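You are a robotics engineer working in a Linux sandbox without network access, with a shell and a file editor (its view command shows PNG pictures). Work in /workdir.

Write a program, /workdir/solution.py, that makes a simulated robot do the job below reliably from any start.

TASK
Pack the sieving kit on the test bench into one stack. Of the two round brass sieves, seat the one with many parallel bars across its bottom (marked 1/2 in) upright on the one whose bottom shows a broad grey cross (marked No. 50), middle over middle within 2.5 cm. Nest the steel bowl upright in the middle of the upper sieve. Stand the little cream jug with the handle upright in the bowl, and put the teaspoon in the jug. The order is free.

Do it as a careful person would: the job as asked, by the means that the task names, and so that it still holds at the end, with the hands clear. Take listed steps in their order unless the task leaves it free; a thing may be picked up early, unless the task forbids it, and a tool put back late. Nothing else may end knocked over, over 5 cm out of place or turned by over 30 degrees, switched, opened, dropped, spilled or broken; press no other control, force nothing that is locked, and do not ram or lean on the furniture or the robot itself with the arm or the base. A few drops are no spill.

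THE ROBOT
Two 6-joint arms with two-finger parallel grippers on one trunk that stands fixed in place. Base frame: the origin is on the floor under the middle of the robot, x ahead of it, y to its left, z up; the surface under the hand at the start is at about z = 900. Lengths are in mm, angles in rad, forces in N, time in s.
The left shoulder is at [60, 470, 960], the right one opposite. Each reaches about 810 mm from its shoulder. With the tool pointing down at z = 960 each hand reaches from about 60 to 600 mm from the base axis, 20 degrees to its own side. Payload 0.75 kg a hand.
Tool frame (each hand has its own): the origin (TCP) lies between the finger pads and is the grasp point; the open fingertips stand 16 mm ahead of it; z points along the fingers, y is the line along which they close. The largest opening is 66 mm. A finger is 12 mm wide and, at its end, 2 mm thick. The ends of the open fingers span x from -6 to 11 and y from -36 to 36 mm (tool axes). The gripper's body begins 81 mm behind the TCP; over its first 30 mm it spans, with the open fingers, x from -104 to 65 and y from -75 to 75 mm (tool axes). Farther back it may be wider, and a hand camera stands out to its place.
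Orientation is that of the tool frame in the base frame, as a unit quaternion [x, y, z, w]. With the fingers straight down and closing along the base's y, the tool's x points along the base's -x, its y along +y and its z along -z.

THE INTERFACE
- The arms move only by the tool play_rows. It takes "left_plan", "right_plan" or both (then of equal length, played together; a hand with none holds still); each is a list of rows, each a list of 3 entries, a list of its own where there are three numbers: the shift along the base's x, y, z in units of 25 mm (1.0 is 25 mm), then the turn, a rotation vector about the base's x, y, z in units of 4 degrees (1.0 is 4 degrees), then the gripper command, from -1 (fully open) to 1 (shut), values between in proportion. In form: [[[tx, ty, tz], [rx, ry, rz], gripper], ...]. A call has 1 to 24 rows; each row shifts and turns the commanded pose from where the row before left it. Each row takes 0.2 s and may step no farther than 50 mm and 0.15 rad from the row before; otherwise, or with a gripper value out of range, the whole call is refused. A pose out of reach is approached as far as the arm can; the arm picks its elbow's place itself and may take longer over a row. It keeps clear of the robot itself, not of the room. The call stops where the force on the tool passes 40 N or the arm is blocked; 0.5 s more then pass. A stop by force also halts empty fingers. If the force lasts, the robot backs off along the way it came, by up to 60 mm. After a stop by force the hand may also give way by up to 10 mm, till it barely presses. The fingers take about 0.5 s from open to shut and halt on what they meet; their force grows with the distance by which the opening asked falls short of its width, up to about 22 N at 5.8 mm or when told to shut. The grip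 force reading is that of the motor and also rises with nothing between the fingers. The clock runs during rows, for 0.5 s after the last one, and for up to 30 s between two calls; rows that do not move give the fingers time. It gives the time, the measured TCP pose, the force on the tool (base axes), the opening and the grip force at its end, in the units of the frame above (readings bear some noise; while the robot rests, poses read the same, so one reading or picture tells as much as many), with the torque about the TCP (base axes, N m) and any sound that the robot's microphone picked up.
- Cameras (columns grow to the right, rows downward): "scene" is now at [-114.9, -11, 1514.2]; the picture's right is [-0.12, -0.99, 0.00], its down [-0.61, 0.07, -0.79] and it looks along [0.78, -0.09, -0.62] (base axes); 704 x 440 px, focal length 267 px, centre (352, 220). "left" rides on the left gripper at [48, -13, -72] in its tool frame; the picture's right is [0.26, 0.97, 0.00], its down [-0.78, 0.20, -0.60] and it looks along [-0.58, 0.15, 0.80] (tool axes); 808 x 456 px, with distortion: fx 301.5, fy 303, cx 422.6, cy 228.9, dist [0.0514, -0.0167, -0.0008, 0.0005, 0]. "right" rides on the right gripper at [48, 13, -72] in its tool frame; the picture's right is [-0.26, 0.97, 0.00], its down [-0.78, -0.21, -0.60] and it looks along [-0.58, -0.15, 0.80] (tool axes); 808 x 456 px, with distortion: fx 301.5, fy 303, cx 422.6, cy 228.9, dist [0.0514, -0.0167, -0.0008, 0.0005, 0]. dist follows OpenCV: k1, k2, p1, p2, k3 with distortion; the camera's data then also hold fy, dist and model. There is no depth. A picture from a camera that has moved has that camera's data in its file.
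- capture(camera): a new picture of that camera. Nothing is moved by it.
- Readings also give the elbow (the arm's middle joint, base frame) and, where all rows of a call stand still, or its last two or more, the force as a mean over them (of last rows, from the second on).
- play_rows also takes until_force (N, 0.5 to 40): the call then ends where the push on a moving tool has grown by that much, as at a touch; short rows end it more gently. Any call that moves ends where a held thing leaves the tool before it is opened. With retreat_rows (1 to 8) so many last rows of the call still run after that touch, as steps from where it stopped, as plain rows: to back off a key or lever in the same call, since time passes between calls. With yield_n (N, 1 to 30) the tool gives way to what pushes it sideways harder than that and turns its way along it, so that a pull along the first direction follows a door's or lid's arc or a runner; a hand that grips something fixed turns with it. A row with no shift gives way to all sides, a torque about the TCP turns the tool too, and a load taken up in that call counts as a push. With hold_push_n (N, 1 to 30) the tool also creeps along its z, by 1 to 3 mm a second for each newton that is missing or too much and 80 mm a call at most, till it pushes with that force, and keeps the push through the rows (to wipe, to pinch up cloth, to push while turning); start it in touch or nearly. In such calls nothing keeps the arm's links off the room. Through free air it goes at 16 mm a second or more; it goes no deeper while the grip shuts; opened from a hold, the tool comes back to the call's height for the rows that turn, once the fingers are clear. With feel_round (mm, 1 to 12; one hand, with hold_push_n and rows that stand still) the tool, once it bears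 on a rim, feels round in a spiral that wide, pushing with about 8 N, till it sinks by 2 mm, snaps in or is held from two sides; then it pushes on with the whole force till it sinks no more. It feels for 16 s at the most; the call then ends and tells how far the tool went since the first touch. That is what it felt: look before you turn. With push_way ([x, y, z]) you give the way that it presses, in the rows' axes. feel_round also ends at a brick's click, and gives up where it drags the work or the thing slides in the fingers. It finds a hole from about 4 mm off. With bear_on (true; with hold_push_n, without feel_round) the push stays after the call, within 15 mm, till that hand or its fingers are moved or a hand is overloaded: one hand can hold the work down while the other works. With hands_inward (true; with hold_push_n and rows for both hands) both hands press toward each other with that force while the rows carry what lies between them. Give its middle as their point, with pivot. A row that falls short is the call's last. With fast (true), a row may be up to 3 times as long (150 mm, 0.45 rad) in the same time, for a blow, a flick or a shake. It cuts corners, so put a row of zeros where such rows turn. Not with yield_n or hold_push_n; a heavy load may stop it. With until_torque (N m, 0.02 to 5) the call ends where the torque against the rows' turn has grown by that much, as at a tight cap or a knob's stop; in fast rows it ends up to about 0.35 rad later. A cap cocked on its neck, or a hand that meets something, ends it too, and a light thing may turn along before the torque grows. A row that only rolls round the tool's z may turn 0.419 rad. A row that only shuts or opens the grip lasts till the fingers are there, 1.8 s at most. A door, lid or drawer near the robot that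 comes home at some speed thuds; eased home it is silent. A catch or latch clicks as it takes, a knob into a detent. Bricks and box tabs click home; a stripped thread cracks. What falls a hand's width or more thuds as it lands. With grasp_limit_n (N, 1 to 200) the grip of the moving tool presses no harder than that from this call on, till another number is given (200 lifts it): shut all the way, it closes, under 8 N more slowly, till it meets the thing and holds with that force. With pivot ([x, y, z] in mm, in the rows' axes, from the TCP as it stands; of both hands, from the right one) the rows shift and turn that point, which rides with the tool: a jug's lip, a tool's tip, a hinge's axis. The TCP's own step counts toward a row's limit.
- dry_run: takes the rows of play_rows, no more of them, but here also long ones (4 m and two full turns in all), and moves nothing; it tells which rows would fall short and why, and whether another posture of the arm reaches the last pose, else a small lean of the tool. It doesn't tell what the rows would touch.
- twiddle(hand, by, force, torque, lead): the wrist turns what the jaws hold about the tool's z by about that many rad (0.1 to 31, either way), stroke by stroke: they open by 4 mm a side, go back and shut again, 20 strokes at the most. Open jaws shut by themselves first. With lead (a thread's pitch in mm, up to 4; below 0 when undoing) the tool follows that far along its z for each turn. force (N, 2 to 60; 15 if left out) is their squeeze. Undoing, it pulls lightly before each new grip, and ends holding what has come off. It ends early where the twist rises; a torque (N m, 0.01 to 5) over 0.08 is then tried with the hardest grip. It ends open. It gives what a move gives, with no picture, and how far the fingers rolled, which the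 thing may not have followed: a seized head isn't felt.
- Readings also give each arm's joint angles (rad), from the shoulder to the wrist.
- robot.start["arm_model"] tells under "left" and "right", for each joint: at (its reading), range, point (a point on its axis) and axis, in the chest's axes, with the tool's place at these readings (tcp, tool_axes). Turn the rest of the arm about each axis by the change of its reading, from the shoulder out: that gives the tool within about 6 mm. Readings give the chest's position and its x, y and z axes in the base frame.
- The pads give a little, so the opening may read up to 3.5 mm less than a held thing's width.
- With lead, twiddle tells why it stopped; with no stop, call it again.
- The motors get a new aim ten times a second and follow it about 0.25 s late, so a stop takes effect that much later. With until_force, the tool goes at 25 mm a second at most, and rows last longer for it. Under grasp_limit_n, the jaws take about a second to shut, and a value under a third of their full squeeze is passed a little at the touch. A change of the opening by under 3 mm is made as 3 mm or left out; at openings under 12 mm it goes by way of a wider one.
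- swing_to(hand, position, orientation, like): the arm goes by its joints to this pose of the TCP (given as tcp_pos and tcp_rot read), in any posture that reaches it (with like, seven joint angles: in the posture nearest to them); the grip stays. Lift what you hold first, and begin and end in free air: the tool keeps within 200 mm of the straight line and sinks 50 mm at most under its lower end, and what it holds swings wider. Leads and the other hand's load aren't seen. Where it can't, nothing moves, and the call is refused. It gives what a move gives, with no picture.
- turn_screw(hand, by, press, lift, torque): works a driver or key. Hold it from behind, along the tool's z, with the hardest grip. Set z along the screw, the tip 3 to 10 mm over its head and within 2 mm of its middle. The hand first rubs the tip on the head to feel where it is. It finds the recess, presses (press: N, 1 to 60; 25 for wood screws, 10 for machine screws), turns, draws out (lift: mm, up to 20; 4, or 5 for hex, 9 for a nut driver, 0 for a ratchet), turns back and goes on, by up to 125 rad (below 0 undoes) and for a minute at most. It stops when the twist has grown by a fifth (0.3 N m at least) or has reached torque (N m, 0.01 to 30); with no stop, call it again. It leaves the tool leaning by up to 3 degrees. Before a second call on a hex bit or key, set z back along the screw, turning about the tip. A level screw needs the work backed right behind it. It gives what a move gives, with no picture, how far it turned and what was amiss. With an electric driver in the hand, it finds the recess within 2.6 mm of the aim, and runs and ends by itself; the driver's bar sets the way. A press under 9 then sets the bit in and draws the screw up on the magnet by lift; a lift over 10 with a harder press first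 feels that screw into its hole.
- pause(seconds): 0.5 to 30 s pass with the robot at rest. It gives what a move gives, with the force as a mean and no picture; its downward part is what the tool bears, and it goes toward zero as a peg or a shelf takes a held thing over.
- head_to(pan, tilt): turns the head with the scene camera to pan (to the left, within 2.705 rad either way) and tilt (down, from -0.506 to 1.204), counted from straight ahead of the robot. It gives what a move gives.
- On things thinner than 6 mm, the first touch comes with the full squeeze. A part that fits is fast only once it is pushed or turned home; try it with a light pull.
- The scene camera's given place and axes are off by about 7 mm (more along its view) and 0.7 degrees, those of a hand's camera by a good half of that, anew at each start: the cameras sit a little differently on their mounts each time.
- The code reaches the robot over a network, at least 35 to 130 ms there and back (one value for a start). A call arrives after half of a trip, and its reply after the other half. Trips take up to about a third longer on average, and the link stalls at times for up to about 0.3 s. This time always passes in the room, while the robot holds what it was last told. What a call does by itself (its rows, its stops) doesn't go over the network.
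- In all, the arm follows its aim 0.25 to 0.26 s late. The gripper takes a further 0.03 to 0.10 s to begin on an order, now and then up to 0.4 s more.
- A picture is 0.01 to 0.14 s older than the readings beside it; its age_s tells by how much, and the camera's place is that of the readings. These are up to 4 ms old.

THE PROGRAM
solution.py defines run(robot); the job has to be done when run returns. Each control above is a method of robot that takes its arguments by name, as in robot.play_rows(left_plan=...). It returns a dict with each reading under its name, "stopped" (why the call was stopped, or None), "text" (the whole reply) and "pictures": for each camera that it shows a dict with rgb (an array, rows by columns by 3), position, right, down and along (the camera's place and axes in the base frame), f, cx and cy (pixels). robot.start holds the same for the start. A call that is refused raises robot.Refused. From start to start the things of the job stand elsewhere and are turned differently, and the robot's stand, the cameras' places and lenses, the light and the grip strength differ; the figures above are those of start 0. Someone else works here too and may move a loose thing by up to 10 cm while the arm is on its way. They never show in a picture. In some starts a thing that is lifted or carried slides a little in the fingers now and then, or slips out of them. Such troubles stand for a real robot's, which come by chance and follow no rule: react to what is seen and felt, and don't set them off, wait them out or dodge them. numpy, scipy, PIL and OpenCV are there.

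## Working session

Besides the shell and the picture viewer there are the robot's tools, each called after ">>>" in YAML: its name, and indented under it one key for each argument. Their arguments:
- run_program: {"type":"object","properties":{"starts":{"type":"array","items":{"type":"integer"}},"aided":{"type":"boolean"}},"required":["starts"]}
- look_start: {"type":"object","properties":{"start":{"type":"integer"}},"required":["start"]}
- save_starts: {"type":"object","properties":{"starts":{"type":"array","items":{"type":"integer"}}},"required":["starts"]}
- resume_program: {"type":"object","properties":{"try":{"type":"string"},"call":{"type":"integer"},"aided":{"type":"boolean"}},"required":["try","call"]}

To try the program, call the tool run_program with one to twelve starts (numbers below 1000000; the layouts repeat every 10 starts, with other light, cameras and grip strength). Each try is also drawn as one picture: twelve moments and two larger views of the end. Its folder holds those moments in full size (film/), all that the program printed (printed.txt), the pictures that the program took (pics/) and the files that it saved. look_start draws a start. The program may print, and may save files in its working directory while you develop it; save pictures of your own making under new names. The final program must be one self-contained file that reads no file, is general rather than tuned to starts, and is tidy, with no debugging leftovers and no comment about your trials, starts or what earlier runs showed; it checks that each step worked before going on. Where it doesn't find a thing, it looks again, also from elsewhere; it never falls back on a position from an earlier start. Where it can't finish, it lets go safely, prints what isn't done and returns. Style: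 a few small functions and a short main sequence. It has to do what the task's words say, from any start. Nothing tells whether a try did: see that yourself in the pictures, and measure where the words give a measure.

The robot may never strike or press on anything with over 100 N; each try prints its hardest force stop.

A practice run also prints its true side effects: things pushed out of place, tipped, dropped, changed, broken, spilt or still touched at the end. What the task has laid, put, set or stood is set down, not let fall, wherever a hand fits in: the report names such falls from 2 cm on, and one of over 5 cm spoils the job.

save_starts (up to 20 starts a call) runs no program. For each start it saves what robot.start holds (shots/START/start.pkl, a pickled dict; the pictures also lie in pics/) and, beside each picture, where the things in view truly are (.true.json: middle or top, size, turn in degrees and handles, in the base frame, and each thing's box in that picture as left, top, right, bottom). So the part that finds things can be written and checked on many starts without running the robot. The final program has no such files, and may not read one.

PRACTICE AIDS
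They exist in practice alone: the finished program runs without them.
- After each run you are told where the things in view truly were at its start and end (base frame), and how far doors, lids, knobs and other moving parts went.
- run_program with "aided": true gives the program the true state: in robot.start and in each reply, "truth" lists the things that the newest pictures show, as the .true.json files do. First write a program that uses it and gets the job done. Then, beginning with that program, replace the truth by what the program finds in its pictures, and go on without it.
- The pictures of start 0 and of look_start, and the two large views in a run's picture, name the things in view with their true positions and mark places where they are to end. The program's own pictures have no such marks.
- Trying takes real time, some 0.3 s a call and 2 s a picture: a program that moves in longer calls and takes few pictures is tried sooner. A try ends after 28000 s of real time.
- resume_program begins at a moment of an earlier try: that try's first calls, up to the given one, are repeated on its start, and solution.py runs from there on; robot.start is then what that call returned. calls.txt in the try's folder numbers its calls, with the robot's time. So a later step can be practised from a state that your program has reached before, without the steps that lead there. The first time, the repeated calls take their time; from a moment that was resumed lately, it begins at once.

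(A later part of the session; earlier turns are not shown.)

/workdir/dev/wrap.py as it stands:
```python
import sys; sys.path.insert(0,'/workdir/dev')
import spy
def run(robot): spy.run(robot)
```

>>> run_program:
  starts: [44,45,46,47,48]

```text
start 44: the program ran to its end; ended at 446 s after 307 calls; force stops 0; side effects: none; picture: runs/023_start44/film.png
truly, at the start (base frame, mm): test sieve middle [530.0, 260.0, 926.0], turned 0.0 degrees; test sieve middle [496.0, 23.0, 926.0], turned -87.0 degrees; weighing bowl middle [545.0, -297.0, 930.0], turned 0.0 degrees; creamer jug middle [512.0, -200.0, 937.0], turned 0.0 degrees; teaspoon middle [469.0, -138.0, 907.0], turned 180.0 degrees; pan of damp stone middle [510.0, 490.0, 952.0], turned -87.0 degrees; pan of damp stone middle [510.0, 490.0, 917.0], turned -90.0 degrees; tin of asphalt binder middle [510.0, 660.0, 927.0], turned 0.0 degrees; sample cup middle [660.0, 490.0, 955.0], turned 0.0 degrees; asphalt core middle [510.0, 770.0, 931.0], turned 0.0 degrees; sample oven power switch middle [606.0, 715.0, 957.0], turned to -12.0 degrees (shut -12.0, open 12.0)
truly, at the end (base frame, mm): test sieve middle [491.0, 22.0, 978.0], turned -53.0 degrees; test sieve middle [496.0, 23.0, 926.0], turned -87.0 degrees; weighing bowl middle [496.0, 20.0, 986.0], turned 31.0 degrees; creamer jug middle [510.0, -201.0, 937.0], turned -3.0 degrees; teaspoon middle [510.0, -193.0, 962.0], turned -153.0 degrees; pan of damp stone middle [510.0, 490.0, 952.0], turned -87.0 degrees; pan of damp stone middle [510.0, 490.0, 917.0], turned -90.0 degrees
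truly, parts that move: sample oven power switch turns from -12 (shut) to 12 (open) degrees: -12 at the start, -12 to -12 on the way, -12 at the end; hot plate dial turns from 0 (shut) to 140 (open) degrees: 0 at the start, 0 to 0 on the way, 0 at the end; gauge plunger slides from 0 (shut) to 75 (open) mm: -0 at the start, -0 to -0 on the way, -0 at the end; bench balance tare key slides from 0 (shut) to 3 (open) mm: -0 at the start, -0 to -0 on the way, -0 at the end; bags drawer slides from 0 (shut) to 368 (open) mm: 0 at the start, 0 to 0 on the way, 0 at the end; discs drawer slides from 0 (shut) to 368 (open) mm: 0 at the start, 0 to 0 on the way, 0 at the end
Looking again: the jug is not to be seen
Looking again: the jug is not to be seen
Looking again: the jug is not to be seen
Looking again: the jug is not to be seen
Looking again: the jug is not to be seen
Looking again: the jug is not to be seen
Looking again: the jug is not to be seen
Looking again: the jug is not to be seen
Looking again: the jug is not to be seen
Looking again: the jug is not to be seen
Looking again: the jug is not to be seen
Looking again: the jug is not to be seen
Looking again: the jug is not to be seen
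Looking again: the jug is not to be seen
Looking again: the jug is not to be seen
Looking again: the jug is not to be seen
Looking again: the jug is not to be seen
Not done: the jug has not been seen in the bowl

start 45: the program ran to its end; ended at 216 s after 157 calls; force stops 0; side effects: none; picture: runs/023_start45/film.png
truly, at the start (base frame, mm): test sieve middle [427.0, 200.0, 926.0], turned -90.0 degrees; test sieve middle [423.0, -19.0, 926.0], turned -89.0 degrees; weighing bowl middle [388.0, -403.0, 930.0], turned 41.0 degrees; creamer jug middle [412.0, -250.0, 937.0], turned 0.0 degrees; teaspoon middle [445.0, -174.0, 907.0], turned 171.0 degrees; pan of damp stone middle [410.0, 440.0, 952.0], turned -87.0 degrees; pan of damp stone middle [410.0, 440.0, 917.0], turned -90.0 degrees; tin of asphalt binder middle [410.0, 610.0, 927.0], turned 0.0 degrees; sample cup middle [560.0, 440.0, 955.0], turned 0.0 degrees; sample oven power switch middle [506.0, 665.0, 957.0], turned to -12.0 degrees (shut -12.0, open 12.0); asphalt core middle [410.0, 720.0, 931.0], turned 0.0 degrees; sample oven door middle [495.0, 773.0, 1137.0], turned to 0.0 degrees (shut 0.0, open 110.0); bench balance tare key middle [549.0, -455.0, 938.0], slid to -0.0 (shut 0.0, open 3.0); gauge plunger middle [655.0, -100.0, 1093.0], slid to -0.0 (shut 0.0, open 75.0)
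truly, at the end (base frame, mm): test sieve middle [420.0, -23.0, 978.0], turned -111.0 degrees; test sieve middle [423.0, -19.0, 926.0], turned -89.0 degrees; weighing bowl middle [421.0, -22.0, 986.0], turned 93.0 degrees; creamer jug middle [429.0, -13.0, 997.0], turned 40.0 degrees; teaspoon middle [423.0, -6.0, 1022.0], turned -102.0 degrees; pan of damp stone middle [410.0, 440.0, 952.0], turned -87.0 degrees; pan of damp stone middle [410.0, 440.0, 917.0], turned -90.0 degrees; tin of asphalt binder middle [410.0, 610.0, 927.0], turned 0.0 degrees; asphalt core middle [410.0, 720.0, 931.0], turned 0.0 degrees; bench balance tare key middle [549.0, -455.0, 938.0], slid to -0.0 (shut 0.0, open 3.0); sample cup middle [560.0, 440.0, 955.0], turned 0.0 degrees; sample oven power switch middle [506.0, 665.0, 957.0], turned to -12.0 degrees (shut -12.0, open 12.0); sample oven door middle [495.0, 773.0, 1137.0], turned to 0.0 degrees (shut 0.0, open 110.0)
truly, parts that move: sample oven power switch turns from -12 (shut) to 12 (open) degrees: -12 at the start, -12 to -12 on the way, -12 at the end; sample oven door turns from 0 (shut) to 110 (open) degrees: 0 at the start, 0 to 0 on the way, 0 at the end; bench balance tare key slides from 0 (shut) to 3 (open) mm: -0 at the start, -0 to -0 on the way, -0 at the end; gauge plunger slides from 0 (shut) to 75 (open) mm: -0 at the start, -0 to -0 on the way, -0 at the end; hot plate dial turns from 0 (shut) to 140 (open) degrees: 0 at the start, 0 to 0 on the way, 0 at the end; bags drawer slides from 0 (shut) to 368 (open) mm: 0 at the start, 0 to 0 on the way, 0 at the end; discs drawer slides from 0 (shut) to 368 (open) mm: 0 at the start, 0 to 0 on the way, 0 at the end

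start 46: the program ran to its end; ended at 222 s after 155 calls; force stops 0; side effects: none; picture: runs/023_start46/film.png
truly, at the start (base frame, mm): test sieve middle [430.0, 210.0, 926.0], turned 0.0 degrees; test sieve middle [421.0, -28.0, 926.0], turned 178.0 degrees; weighing bowl middle [399.0, -454.0, 930.0], turned 146.0 degrees; creamer jug middle [412.0, -250.0, 937.0], turned 0.0 degrees; teaspoon middle [438.0, -176.0, 907.0], turned 1.0 degrees; pan of damp stone middle [410.0, 440.0, 952.0], turned -87.0 degrees; pan of damp stone middle [410.0, 440.0, 917.0], turned -90.0 degrees; tin of asphalt binder middle [410.0, 610.0, 927.0], turned 0.0 degrees; sample cup middle [560.0, 440.0, 955.0], turned 0.0 degrees; sample oven power switch middle [506.0, 665.0, 957.0], turned to -12.0 degrees (shut -12.0, open 12.0); asphalt core middle [410.0, 720.0, 931.0], turned 0.0 degrees; sample oven door middle [495.0, 773.0, 1137.0], turned to 0.0 degrees (shut 0.0, open 110.0); bench balance tare key middle [549.0, -455.0, 938.0], slid to -0.0 (shut 0.0, open 3.0); gauge plunger middle [655.0, -100.0, 1093.0], slid to -0.0 (shut 0.0, open 75.0)
truly, at the end (base frame, mm): test sieve middle [419.0, -30.0, 978.0], turned -46.0 degrees; test sieve middle [421.0, -28.0, 926.0], turned 178.0 degrees; weighing bowl middle [423.0, -26.0, 986.0], turned -159.0 degrees; creamer jug middle [429.0, -20.0, 997.0], turned 29.0 degrees; teaspoon middle [426.0, -13.0, 1023.0], turned -105.0 degrees; pan of damp stone middle [410.0, 440.0, 952.0], turned -87.0 degrees; pan of damp stone middle [410.0, 440.0, 917.0], turned -90.0 degrees; tin of asphalt binder middle [410.0, 610.0, 927.0], turned 0.0 degrees; bench balance tare key middle [549.0,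 -455.0, 938.0], slid to -0.0 (shut 0.0, open 3.0); asphalt core middle [410.0, 720.0, 931.0], turned 0.0 degrees; sample cup middle [560.0, 440.0, 955.0], turned 0.0 degrees; sample oven power switch middle [506.0, 665.0, 957.0], turned to -12.0 degrees (shut -12.0, open 12.0); sample oven door middle [495.0, 773.0, 1137.0], turned to 0.0 degrees (shut 0.0, open 110.0)
truly, parts that move: sample oven power switch turns from -12 (shut) to 12 (open) degrees: -12 at the start, -12 to -12 on the way, -12 at the end; sample oven door turns from 0 (shut) to 110 (open) degrees: 0 at the start, 0 to 0 on the way, 0 at the end; bench balance tare key slides from 0 (shut) to 3 (open) mm: -0 at the start, -0 to -0 on the way, -0 at the end; gauge plunger slides from 0 (shut) to 75 (open) mm: -0 at the start, -0 to -0 on the way, -0 at the end; hot plate dial turns from 0 (shut) to 140 (open) degrees: 0 at the start, 0 to 0 on the way, 0 at the end; bags drawer slides from 0 (shut) to 368 (open) mm: 0 at the start, 0 to 0 on the way, 0 at the end; discs drawer slides from 0 (shut) to 368 (open) mm: 0 at the start, 0 to 0 on the way, 0 at the end

start 47: the program ran to its end; ended at 261 s after 190 calls; force stops 0; side effects: none; picture: runs/023_start47/film.png
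truly, at the start (base frame, mm): test sieve middle [455.0, 266.0, 926.0], turned 178.0 degrees; test sieve middle [484.0, 40.0, 926.0], turned 89.0 degrees; weighing bowl middle [452.0, -395.0, 930.0], turned 92.0 degrees; creamer jug middle [465.0, -216.0, 937.0], turned 4.0 degrees; teaspoon middle [460.0, -115.0, 907.0], turned 0.0 degrees; bench balance tare key middle [599.0, -405.0, 938.0], slid to -0.0 (shut 0.0, open 3.0); gauge plunger middle [705.0, -50.0, 1093.0], slid to -0.0 (shut 0.0, open 75.0); hot plate dial middle [634.0, 235.0, 939.0], turned to 0.0 degrees (shut 0.0, open 140.0)
truly, at the end (base frame, mm): test sieve middle [479.0, 35.0, 978.0], turned 154.0 degrees; test sieve middle [484.0, 40.0, 926.0], turned 89.0 degrees; weighing bowl middle [481.0, 40.0, 986.0], turned 117.0 degrees; creamer jug middle [491.0, 50.0, 997.0], turned 19.0 degrees; teaspoon middle [495.0, 51.0, 1022.0], turned -147.0 degrees; pan of damp stone middle [460.0, 490.0, 952.0], turned -87.0 degrees; pan of damp stone middle [460.0, 490.0, 917.0], turned -90.0 degrees; tin of asphalt binder middle [460.0, 660.0, 927.0], turned 0.0 degrees; bench balance tare key middle [599.0, -405.0, 938.0], slid to -0.0 (shut 0.0, open 3.0); sample cup middle [610.0, 490.0, 955.0], turned 0.0 degrees; asphalt core middle [460.0, 770.0, 931.0], turned 0.0 degrees
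truly, parts that move: bench balance tare key slides from 0 (shut) to 3 (open) mm: -0 at the start, -0 to -0 on the way, -0 at the end; gauge plunger slides from 0 (shut) to 75 (open) mm: -0 at the start, -0 to -0 on the way, -0 at the end; hot plate dial turns from 0 (shut) to 140 (open) degrees: 0 at the start, 0 to 0 on the way, 0 at the end; sample oven power switch turns from -12 (shut) to 12 (open) degrees: -12 at the start, -12 to -12 on the way, -12 at the end; bags drawer slides from 0 (shut) to 368 (open) mm: 0 at the start, 0 to 0 on the way, 0 at the end

start 48: the program ran to its end; ended at 482 s after 336 calls; force stops 1, the hardest at 45 N; side effects: none; picture: runs/023_start48/film.png
truly, at the start (base frame, mm): test sieve middle [422.0, 214.0, 926.0], turned -94.0 degrees; test sieve middle [395.0, -25.0, 926.0], turned -95.0 degrees; weighing bowl middle [389.0, -426.0, 930.0], turned -84.0 degrees; creamer jug middle [412.0, -250.0, 937.0], turned 0.0 degrees; teaspoon middle [410.0, -165.0, 907.0], turned 0.0 degrees; pan of damp stone middle [410.0, 440.0, 952.0], turned -87.0 degrees; pan of damp stone middle [410.0, 440.0, 917.0], turned -90.0 degrees; tin of asphalt binder middle [410.0, 610.0, 927.0], turned 0.0 degrees; sample cup middle [560.0, 440.0, 955.0], turned 0.0 degrees; sample oven power switch middle [506.0, 665.0, 957.0], turned to -12.0 degrees (shut -12.0, open 12.0); asphalt core middle [410.0, 720.0, 931.0], turned 0.0 degrees; sample oven door middle [495.0, 773.0, 1137.0], turned to 0.0 degrees (shut 0.0, open 110.0); bench balance tare key middle [549.0, -455.0, 938.0], slid to -0.0 (shut 0.0, open 3.0); gauge plunger middle [655.0, -100.0, 1093.0], slid to -0.0 (shut 0.0, open 75.0)
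truly, at the end (base frame, mm): test sieve middle [400.0, -44.0, 978.0], turned -120.0 degrees; test sieve middle [404.0, -46.0, 926.0], turned -103.0 degrees; weighing bowl middle [396.0, -43.0, 986.0], turned -53.0 degrees; creamer jug middle [401.0, -36.0, 997.0], turned 46.0 degrees; teaspoon middle [465.0, -157.0, 907.0], turned 2.0 degrees; pan of damp stone middle [410.0, 440.0, 952.0], turned -87.0 degrees; pan of damp stone middle [410.0, 441.0, 917.0], turned -90.0 degrees; tin of asphalt binder middle [410.0, 610.0, 927.0], turned 0.0 degrees; bench balance tare key middle [549.0, -455.0, 938.0], slid to -0.0 (shut 0.0, open 3.0); asphalt core middle [410.0, 720.0, 931.0], turned 0.0 degrees; sample cup middle [560.0, 440.0, 955.0], turned 0.0 degrees; sample oven power switch middle [506.0, 665.0, 957.0], turned to -12.0 degrees (shut -12.0, open 12.0); sample oven door middle [495.0, 773.0, 1137.0], turned to 0.0 degrees (shut 0.0, open 110.0)
truly, parts that move: sample oven power switch turns from -12 (shut) to 12 (open) degrees: -12 at the start, -12 to -12 on the way, -12 at the end; sample oven door turns from 0 (shut) to 110 (open) degrees: 0 at the start, 0 to 0 on the way, 0 at the end; bench balance tare key slides from 0 (shut) to 3 (open) mm: -0 at the start, -0 to -0 on the way, -0 at the end; gauge plunger slides from 0 (shut) to 75 (open) mm: -0 at the start, -0 to -0 on the way, -0 at the end; hot plate dial turns from 0 (shut) to 140 (open) degrees: 0 at the start, 0 to 0 on the way, 0 at the end; bags drawer slides from 0 (shut) to 368 (open) mm: 0 at the start, 0 to 0 on the way, 0 at the end
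Looking again: the teaspoon is not to be seen
Looking again: the teaspoon is not to be seen
Lifting again: the teaspoon is not to be seen
Lifting again: the teaspoon is not to be seen
Lifting again: the teaspoon is not to be seen
Lifting again: the teaspoon is not to be seen
Looking again: the jug would not take the thing
Looking again: the jug is not to be seen
Looking again: the jug has been moved
Looking again: the jug has been moved
Looking again: the jug is not to be seen
Looking again: the jug has been moved
Looking again: the jug has been moved
Looking again: stopped in row 4 (right hand): the force on the tool passed its limit at 45 N (the readings are from after the stop); the commanded pose is now the measured one
Not done: the teaspoon has not been seen in the jug
```

View /workdir/runs/023_start44/film.png

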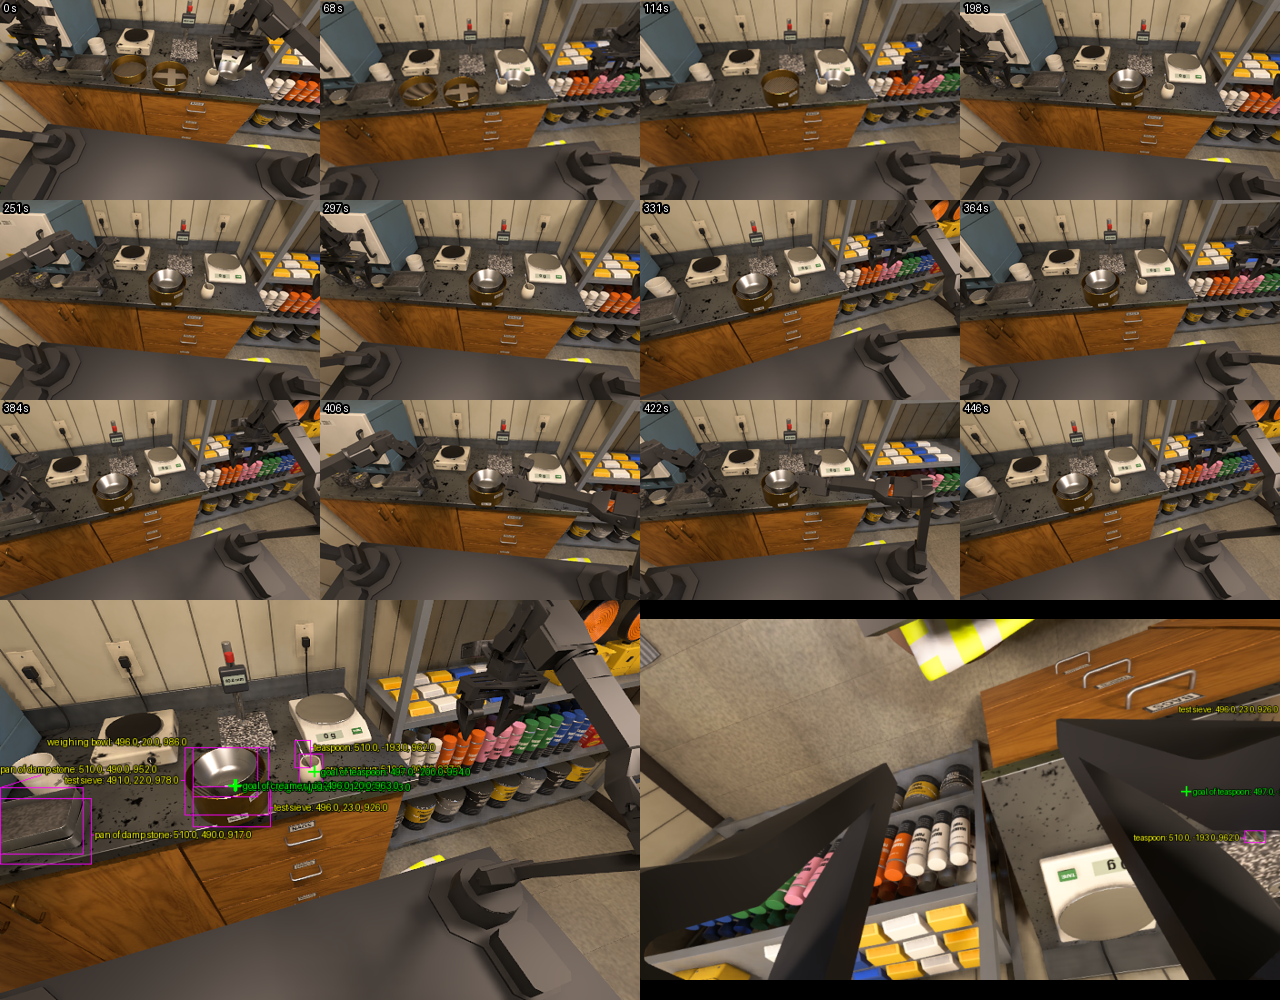

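```bash
cd /workdir; ls runs/023_start44 runs/023_start44/pics | head -120; grep -n "head_to" runs/023_start44/calls.txt | head -30; sed -n 1,12p runs/023_start44/calls.txt | cut -c1-200
```

```text
runs/023_start44:
calls.txt
film
film.png
pics
printed.txt
solution.py

runs/023_start44/pics:
000_left.json
000_left.png
000_right.json
000_right.png
000_scene.json
000_scene.png
004_scene.json
004_scene.png
006_scene.json
006_scene.png
007_left.json
007_left.png
009_scene.json
009_scene.png
010_left.json
010_left.png
013_scene.json
013_scene.png
014_right.json
014_right.png
017_right.json
017_right.png
022_right.json
022_right.png
035_scene.json
035_scene.png
036_left.json
036_left.png
038_scene.json
038_scene.png
039_left.json
039_left.png
045_scene.json
045_scene.png
046_left.json
046_left.png
054_scene.json
054_scene.png
055_left.json
055_left.png
059_scene.json
059_scene.png
061_scene.json
061_scene.png
062_right.json
062_right.png
067_scene.json
067_scene.png
068_left.json
068_left.png
070_left.json
070_left.png
081_scene.json
081_scene.png
082_right.json
082_right.png
085_scene.json
085_scene.png
086_right.json
086_right.png
090_scene.json
090_scene.png
091_right.json
091_right.png
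101_scene.json
101_scene.png
103_scene.json
103_scene.png
104_left.json
104_left.png
107_scene.json
107_scene.png
108_right.json
108_right.png
111_right.json
111_right.png
122_scene.json
122_scene.png
123_left.json
123_left.png
126_scene.json
126_scene.png
127_left.json
127_left.png
130_scene.json
130_scene.png
131_left.json
131_left.png
139_scene.json
139_scene.png
141_scene.json
141_scene.png
142_left.json
142_left.png
145_scene.json
145_scene.png
150_scene.json
150_scene.png
152_scene.json
152_scene.png
153_left.json
153_left.png
156_scene.json
156_scene.png
161_scene.json
161_scene.png
163_scene.json
163_scene.png
164_left.json
164_left.png
167_scene.json
3:3 4.3 s head_to
50:50 68.2 s head_to
86:86 114.8 s head_to
121:121 165.3 s head_to
132:132 181.7 s head_to
143:143 198.2 s head_to
154:154 214.6 s head_to
165:165 231.0 s head_to
176:176 247.8 s head_to
187:187 264.2 s head_to
198:198 280.6 s head_to
209:209 297.2 s head_to
220:220 313.8 s head_to
231:231 330.7 s head_to
242:242 347.6 s head_to
253:253 364.0 s head_to
264:264 380.6 s head_to
275:275 397.3 s head_to
286:286 414.0 s head_to
297:297 430.4 s head_to
1 1.2 s play_rows
2 3.1 s play_rows
3 4.3 s head_to
4 4.4 s capture
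5 8.7 s play_rows
6 8.8 s capture
7 9.2 s capture
8 11.8 s play_rows
9 11.8 s capture
10 12.3 s capture
11 15.8 s play_rows
12 16.7 s play_rows
```

```bash
cd /workdir; cp dev/wrap.py solution.py; cat dev/seg.sh; ls runs/023_start48/pics | wc -l
```

```text
#!/bin/bash
# seg.sh run from to
awk -v a=$2 -v b=$3 '/^ #[0-9]/{n=substr($1,2)+0} n>=a&&n<=b' /workdir/runs/$1/notes.txt | grep -vE "\.scan|^ *scan |Looking|Lifting" | cut -c1-165 | sed 's/lean \[0 0 0\] //; s/  */ /g; s/\[ /[/g; s/ *$//; s/find //; s/'"'"'//g'
260
```

>>> run_program:
  starts: [44,48]
  aided: true

```text
start 44: the program ran to its end; ended at 279 s after 202 calls; force stops 0; side effects: none; picture: runs/024_start44/film.png
truly, at the start (base frame, mm): test sieve middle [530.0, 260.0, 926.0], turned 0.0 degrees; test sieve middle [496.0, 23.0, 926.0], turned -87.0 degrees; weighing bowl middle [545.0, -297.0, 930.0], turned 0.0 degrees; creamer jug middle [512.0, -200.0, 937.0], turned 0.0 degrees; teaspoon middle [469.0, -138.0, 907.0], turned 180.0 degrees; pan of damp stone middle [510.0, 490.0, 952.0], turned -87.0 degrees; pan of damp stone middle [510.0, 490.0, 917.0], turned -90.0 degrees; tin of asphalt binder middle [510.0, 660.0, 927.0], turned 0.0 degrees; sample cup middle [660.0, 490.0, 955.0], turned 0.0 degrees; asphalt core middle [510.0, 770.0, 931.0], turned 0.0 degrees; sample oven power switch middle [606.0, 715.0, 957.0], turned to -12.0 degrees (shut -12.0, open 12.0)
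truly, at the end (base frame, mm): test sieve middle [486.0, 22.0, 978.0], turned -37.0 degrees; test sieve middle [496.0, 23.0, 926.0], turned -87.0 degrees; weighing bowl middle [493.0, 22.0, 986.0], turned 21.0 degrees; creamer jug middle [498.0, 28.0, 997.0], turned 18.0 degrees; teaspoon middle [496.0, 37.0, 1022.0], turned -134.0 degrees; pan of damp stone middle [510.0, 490.0, 952.0], turned -87.0 degrees; pan of damp stone middle [510.0, 490.0, 917.0], turned -90.0 degrees; tin of asphalt binder middle [510.0, 660.0, 927.0], turned 0.0 degrees
truly, parts that move: sample oven power switch turns from -12 (shut) to 12 (open) degrees: -12 at the start, -12 to -12 on the way, -12 at the end; hot plate dial turns from 0 (shut) to 140 (open) degrees: 0 at the start, 0 to 0 on the way, 0 at the end; gauge plunger slides from 0 (shut) to 75 (open) mm: -0 at the start, -0 to -0 on the way, -0 at the end; bench balance tare key slides from 0 (shut) to 3 (open) mm: -0 at the start, -0 to -0 on the way, -0 at the end; bags drawer slides from 0 (shut) to 368 (open) mm: 0 at the start, 0 to 0 on the way, 0 at the end; discs drawer slides from 0 (shut) to 368 (open) mm: 0 at the start, 0 to 0 on the way, 0 at the end
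['#27 the fingers missed the teaspoon', '#163 the jug is not to be seen']

start 48: the program ran to its end; ended at 245 s after 179 calls; force stops 0; side effects: none; picture: runs/024_start48/film.png
truly, at the start (base frame, mm): test sieve middle [422.0, 214.0, 926.0], turned -94.0 degrees; test sieve middle [395.0, -25.0, 926.0], turned -95.0 degrees; weighing bowl middle [389.0, -426.0, 930.0], turned -84.0 degrees; creamer jug middle [412.0, -250.0, 937.0], turned 0.0 degrees; teaspoon middle [410.0, -165.0, 907.0], turned 0.0 degrees; pan of damp stone middle [410.0, 440.0, 952.0], turned -87.0 degrees; pan of damp stone middle [410.0, 440.0, 917.0], turned -90.0 degrees; tin of asphalt binder middle [410.0, 610.0, 927.0], turned 0.0 degrees; sample cup middle [560.0, 440.0, 955.0], turned 0.0 degrees; sample oven power switch middle [506.0, 665.0, 957.0], turned to -12.0 degrees (shut -12.0, open 12.0); asphalt core middle [410.0, 720.0, 931.0], turned 0.0 degrees; sample oven door middle [495.0, 773.0, 1137.0], turned to 0.0 degrees (shut 0.0, open 110.0); bench balance tare key middle [549.0, -455.0, 938.0], slid to -0.0 (shut 0.0, open 3.0); gauge plunger middle [655.0, -100.0, 1093.0], slid to -0.0 (shut 0.0, open 75.0)
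truly, at the end (base frame, mm): test sieve middle [393.0, -26.0, 978.0], turned -110.0 degrees; test sieve middle [395.0, -25.0, 926.0], turned -95.0 degrees; weighing bowl middle [392.0, -26.0, 986.0], turned -33.0 degrees; creamer jug middle [395.0, -19.0, 997.0], turned 53.0 degrees; teaspoon middle [389.0, -14.0, 1022.0], turned -99.0 degrees; pan of damp stone middle [410.0, 440.0, 952.0], turned -87.0 degrees; pan of damp stone middle [410.0, 440.0, 917.0], turned -90.0 degrees; tin of asphalt binder middle [410.0, 610.0, 927.0], turned 0.0 degrees; asphalt core middle [410.0, 720.0, 931.0], turned 0.0 degrees; bench balance tare key middle [549.0, -455.0, 938.0], slid to -0.0 (shut 0.0, open 3.0); sample cup middle [560.0, 440.0, 955.0], turned 0.0 degrees; sample oven power switch middle [506.0, 665.0, 957.0], turned to -12.0 degrees (shut -12.0, open 12.0); sample oven door middle [495.0, 773.0, 1137.0], turned to 0.0 degrees (shut 0.0, open 110.0)
truly, parts that move: sample oven power switch turns from -12 (shut) to 12 (open) degrees: -12 at the start, -12 to -12 on the way, -12 at the end; sample oven door turns from 0 (shut) to 110 (open) degrees: 0 at the start, 0 to 0 on the way, 0 at the end; bench balance tare key slides from 0 (shut) to 3 (open) mm: -0 at the start, -0 to -0 on the way, -0 at the end; gauge plunger slides from 0 (shut) to 75 (open) mm: -0 at the start, -0 to -0 on the way, -0 at the end; hot plate dial turns from 0 (shut) to 140 (open) degrees: 0 at the start, 0 to 0 on the way, 0 at the end; bags drawer slides from 0 (shut) to 368 (open) mm: 0 at the start, 0 to 0 on the way, 0 at the end
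['#69 the fingers missed the 1/2 in sieve']
```

```bash
cd /workdir; cat dev/mont.py; cat dev/crop.py; python3 - <<'E'
import cv2,numpy as np
ims=[cv2.imread(f'runs/023_start44/pics/{n}_scene.png') for n in ('139','145','156','167')]
ims=[cv2.resize(i[90:290,250:600],None,fx=2,fy=2,interpolation=cv2.INTER_CUBIC) for i in ims]
cv2.imwrite('/tmp/a.png',np.vstack([np.hstack(ims[:2]),np.hstack(ims[2:])]))
E
dev/seg.sh 024_start44 150 178
```

```text
import sys
from PIL import Image, ImageDraw
def mont(files,out,cols=2,scale=1.0):
    ims=[Image.open(f).convert('RGB') for f in files]
    w=int(max(i.width for i in ims)*scale); h=int(max(i.height for i in ims)*scale)
    M=Image.new('RGB',(w*cols,h*((len(ims)+cols-1)//cols)))
    for k,(i,f) in enumerate(zip(ims,files)):
        if scale!=1: i=i.resize((int(i.width*scale),int(i.height*scale)),Image.LANCZOS)
        ImageDraw.Draw(i).text((3,3),'/'.join(f.split('/')[-3:]),fill=(0,255,0))
        M.paste(i,((k%cols)*w,(k//cols)*h))
    M.save(out)
if __name__=='__main__':
    mont(sys.argv[4:],sys.argv[1],int(sys.argv[2]),float(sys.argv[3]))
import sys
from PIL import Image, ImageDraw
out=sys.argv[1]; cols=int(sys.argv[2]); sc=float(sys.argv[3]); box=[int(v) for v in sys.argv[4].split(',')]; fs=sys.argv[5:]
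w=int((box[2]-box[0])*sc); h=int((box[3]-box[1])*sc)
M=Image.new('RGB',(w*cols,h*((len(fs)+cols-1)//cols)))
for k,f in enumerate(fs):
    i=Image.open(f).convert('RGB').crop(box).resize((w,h),Image.LANCZOS)
    ImageDraw.Draw(i).text((3,3),'/'.join(f.split('/')[-3:]),fill=(0,255,0))
    M.paste(i,((k%cols)*w,(k//cols)*h))
M.save(out)
 #151 r d [0 0 0] at [428 12 1018] F [3 1 3] gap 26.0
 #152 r d [0 0 30] at [426 8 1025] F [-5 -5 -8] gap 26.4
 #153 r d [2 3 69] at [430 17 1085] F [1 0 -9] gap 26.4
== survey []
 #154 l d [-58 236 31] at [252 468 1158] F [-3 -1 -9] gap 65.6
 #155 r d [-180 -487 72] at [252 -472 1186] F [1 0 -9] gap 66.0
== stack [right, left, jug, bowl]
 #158 l d [58 -239 -29] at [307 235 1129] F [-7 6 -7] gap 65.6
 [s159] bowl q0.45 [516 37 956] d[4 1 0] ERR [22 15 1] true [494 22 956] tilt 0 yaw 21.0
 [l160] bowl q0.71 [487 24 956] d[-29 -13 0] ERR [-7 2 0] true [494 22 956] tilt 0 yaw 21.0
 shift [30. 13. 2.] skew [0.8 0.3 0. ]
 plan ((2, 0, 60), array([50., -30., 50.]))
 #161 r d [201 314 -133] at [446 -163 1053] F [-10 -16 -5] gap 66.0
 #162 r d [7 3 -48] at [454 -156 1011] F [1 4 7] gap 66.0
!! SETBACK (the jug is not to be seen,)
 [s163] jug q0.15 [522 -198 900] d[4 -1 0] lean [0 0 310] ERR [29 2 1] true [494 -201 900] tilt 0 yaw -1.0
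== survey []
 #164 l d [-57 237 30] at [254 466 1159] F [-1 -1 -9] gap 65.6
 #165 r d [0 0 81] at [457 -155 1067] F [-1 -1 -9] gap 66.0
 #166 r d [-207 -315 93] at [253 -468 1179] F [1 0 -10] gap 66.0
== stack [right, left, jug, bowl]
 #169 l d [58 -236 -30] at [307 235 1128] F [-7 5 -6] gap 65.6
 [s170] bowl q0.44 [518 39 956] d[4 1 0] ERR [24 17 1] true [494 22 956] tilt 0 yaw 21.0
 [l171] bowl q0.67 [489 21 953] d[-29 -18 -3] ERR [-5 -1 -3] true [494 22 956] tilt 0 yaw 21.0
 shift [30. 18. 5.] skew [0.8 0.7 -0. ]
 plan ((2, 0, 60), array([50., 30., 50.]))
 #172 r d [203 236 -125] at [452 -239 1058] F [0 0 6] gap 66.0
 #173 r d [3 5 -53] at [455 -232 1006] F [2 0 8] gap 66.0
 [s174] jug q0.45 [521 -195 900] d[1 1 0] lean [0 0 20] ERR [28 6 1] true [494 -201 900] tilt 0 yaw -1.0
 [r175] jug q0.55 [490 -212 901] d[-30 -16 1] lean [0 1 0] ERR [-3 -11 2] true [494 -201 900] tilt 0 yaw -1.0
 shift [27. 15. -2.] skew [-1.6 -1.1 0. ]
 #176 r d [3 1 -9] at [454 -231 992] F [-13 -5 -3] gap 66.0
 [r177] jug q0.58 [520 -196 900] d[0 0 0] ERR [27 5 1] true [494 -201 900] tilt 0 yaw -1.0
 shift [27. 15. -2.] skew [-1.4 -1. -0. ]
 #178 r d [11 4 0] at [463 -228 988] F [-12 -8 1] gap 66.0
```

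View /tmp/a.png

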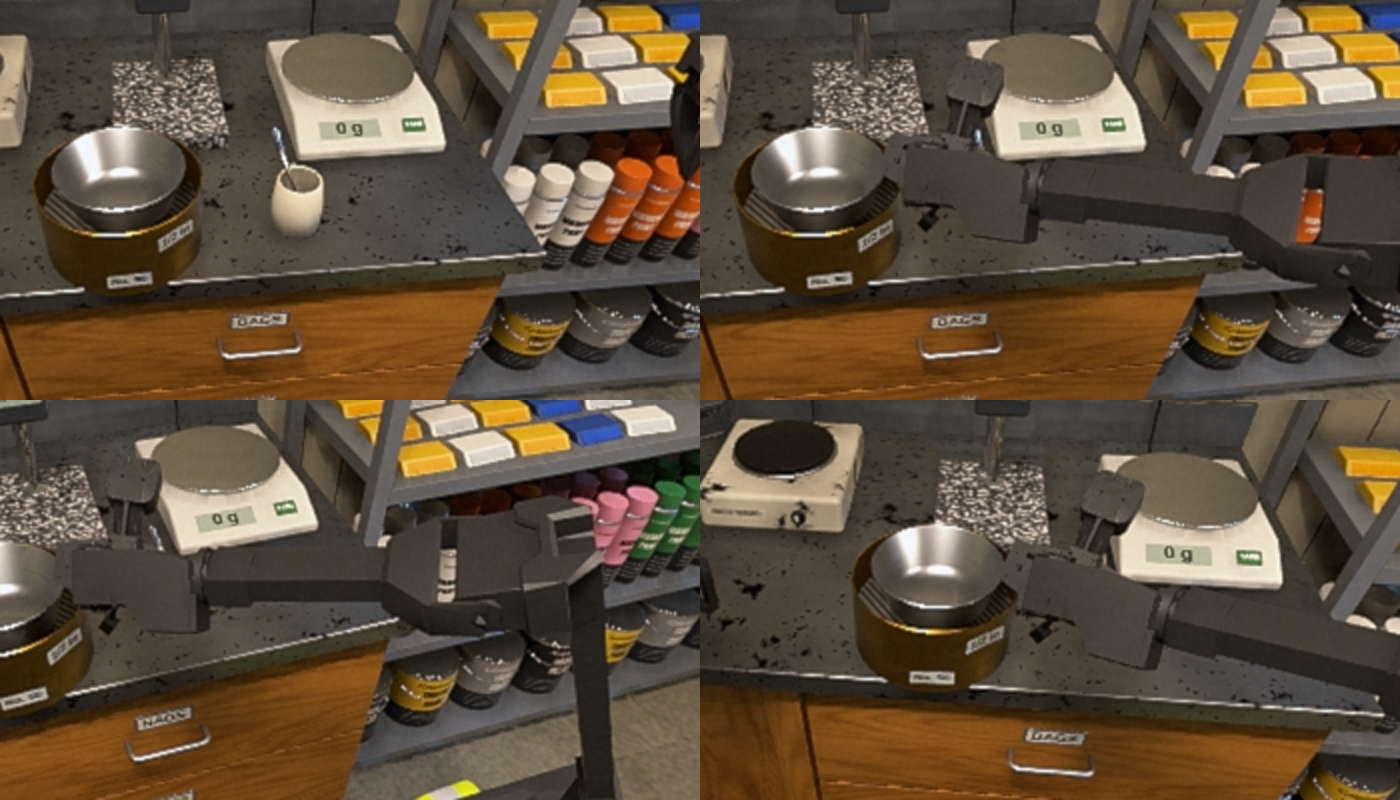

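View /workdir/runs/023_start48/film.png

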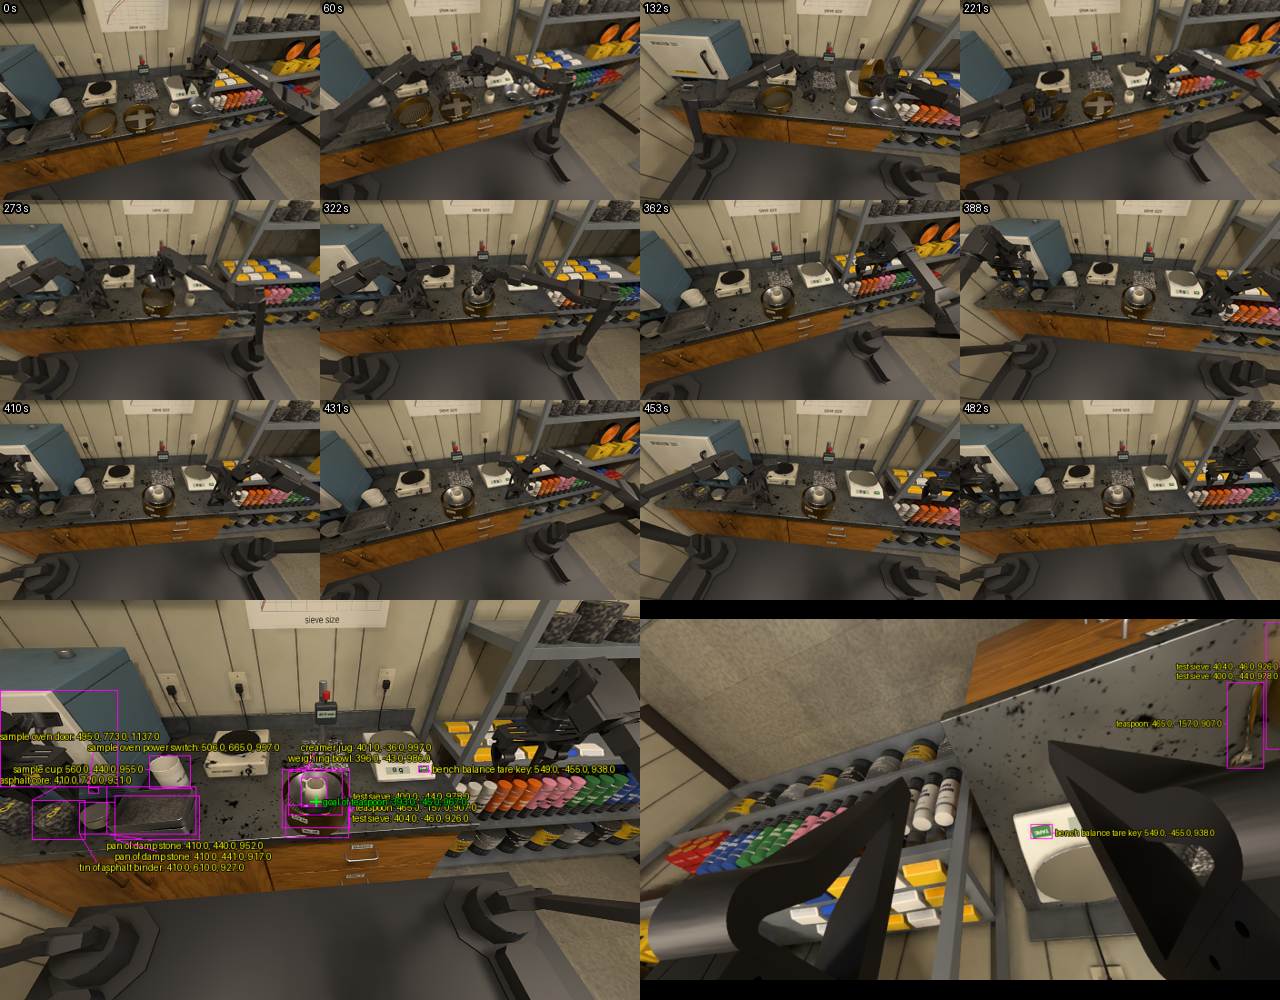

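```bash
cd /workdir; ls runs/023_start48/pics/*.png | xargs -n1 basename | sed 's/.png//; s/_scene/s/; s/_left/l/; s/_right/r/' | tr '\n' ' '; echo; grep head_to runs/023_start48/calls.txt | tr '\n' ';'; cat runs/023_start48/pics/004_scene.json
```

```text
000l 000r 000s 004s 007s 008l 010s 011l 015s 016r 020r 027r 034s 037s 038l 040s 041l 044s 045r 049r 056r 063s 066s 067l 069s 070l 073s 074r 078r 081r 095s 096l 099s 100l 103s 104l 107s 108l 111s 112l 115s 116l 119s 120l 124s 125l 128s 129l 146s 148s 149r 151s 152r 158s 159l 164s 166s 167r 170s 171l 173l 183s 184r 187s 188r 191s 192r 201s 203s 204l 207s 208r 210r 218s 219l 222s 223l 226s 227l 234s 236s 237l 240s 241r 243r 251s 252l 255s 256l 259s 260l 267s 269s 270r 272s 273r 276s 281s 283s 284r 286s 287r 290s 295s 297s 298r 300s 301r 304s 309s 311s 312r 314s 315r 318s 323s 325s 326r 328s 329r 332s 337s 339s 340l 342s 343l 346s 347r 350r 358s 
3 3.7 s head_to;27 40.4 s head_to;51 77.3 s head_to;126 177.5 s head_to;144 201.7 s head_to;179 248.8 s head_to;211 295.9 s head_to;244 340.3 s head_to;258 361.5 s head_to;272 382.8 s head_to;286 403.9 s head_to;300 425.4 s head_to;314 447.1 s head_to;335 481.6 s head_to;{"position": [-120.9, -8.7, 1502.3], "right": [-0.0999, -0.995, 0.0], "down": [-0.7115, 0.0715, -0.699], "along": [0.6955, -0.0699, -0.7151], "f": 266.0, "cx": 352.0, "cy": 220.0, "age_s": 0.036}
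```

```bash
cd /workdir; P=runs/023_start48/pics; python3 dev/mont.py /tmp/a.png 2 0.8 $P/020_right.png $P/027_right.png $P/049_right.png $P/056_right.png $P/078_right.png $P/081_right.png; python3 dev/crop.py /tmp/b.png 3 2.2 290,150,500,290 $P/004_scene.png $P/015_scene.png $P/034_scene.png $P/063_scene.png $P/095_scene.png $P/146_scene.png
```

```text
(no output)
```

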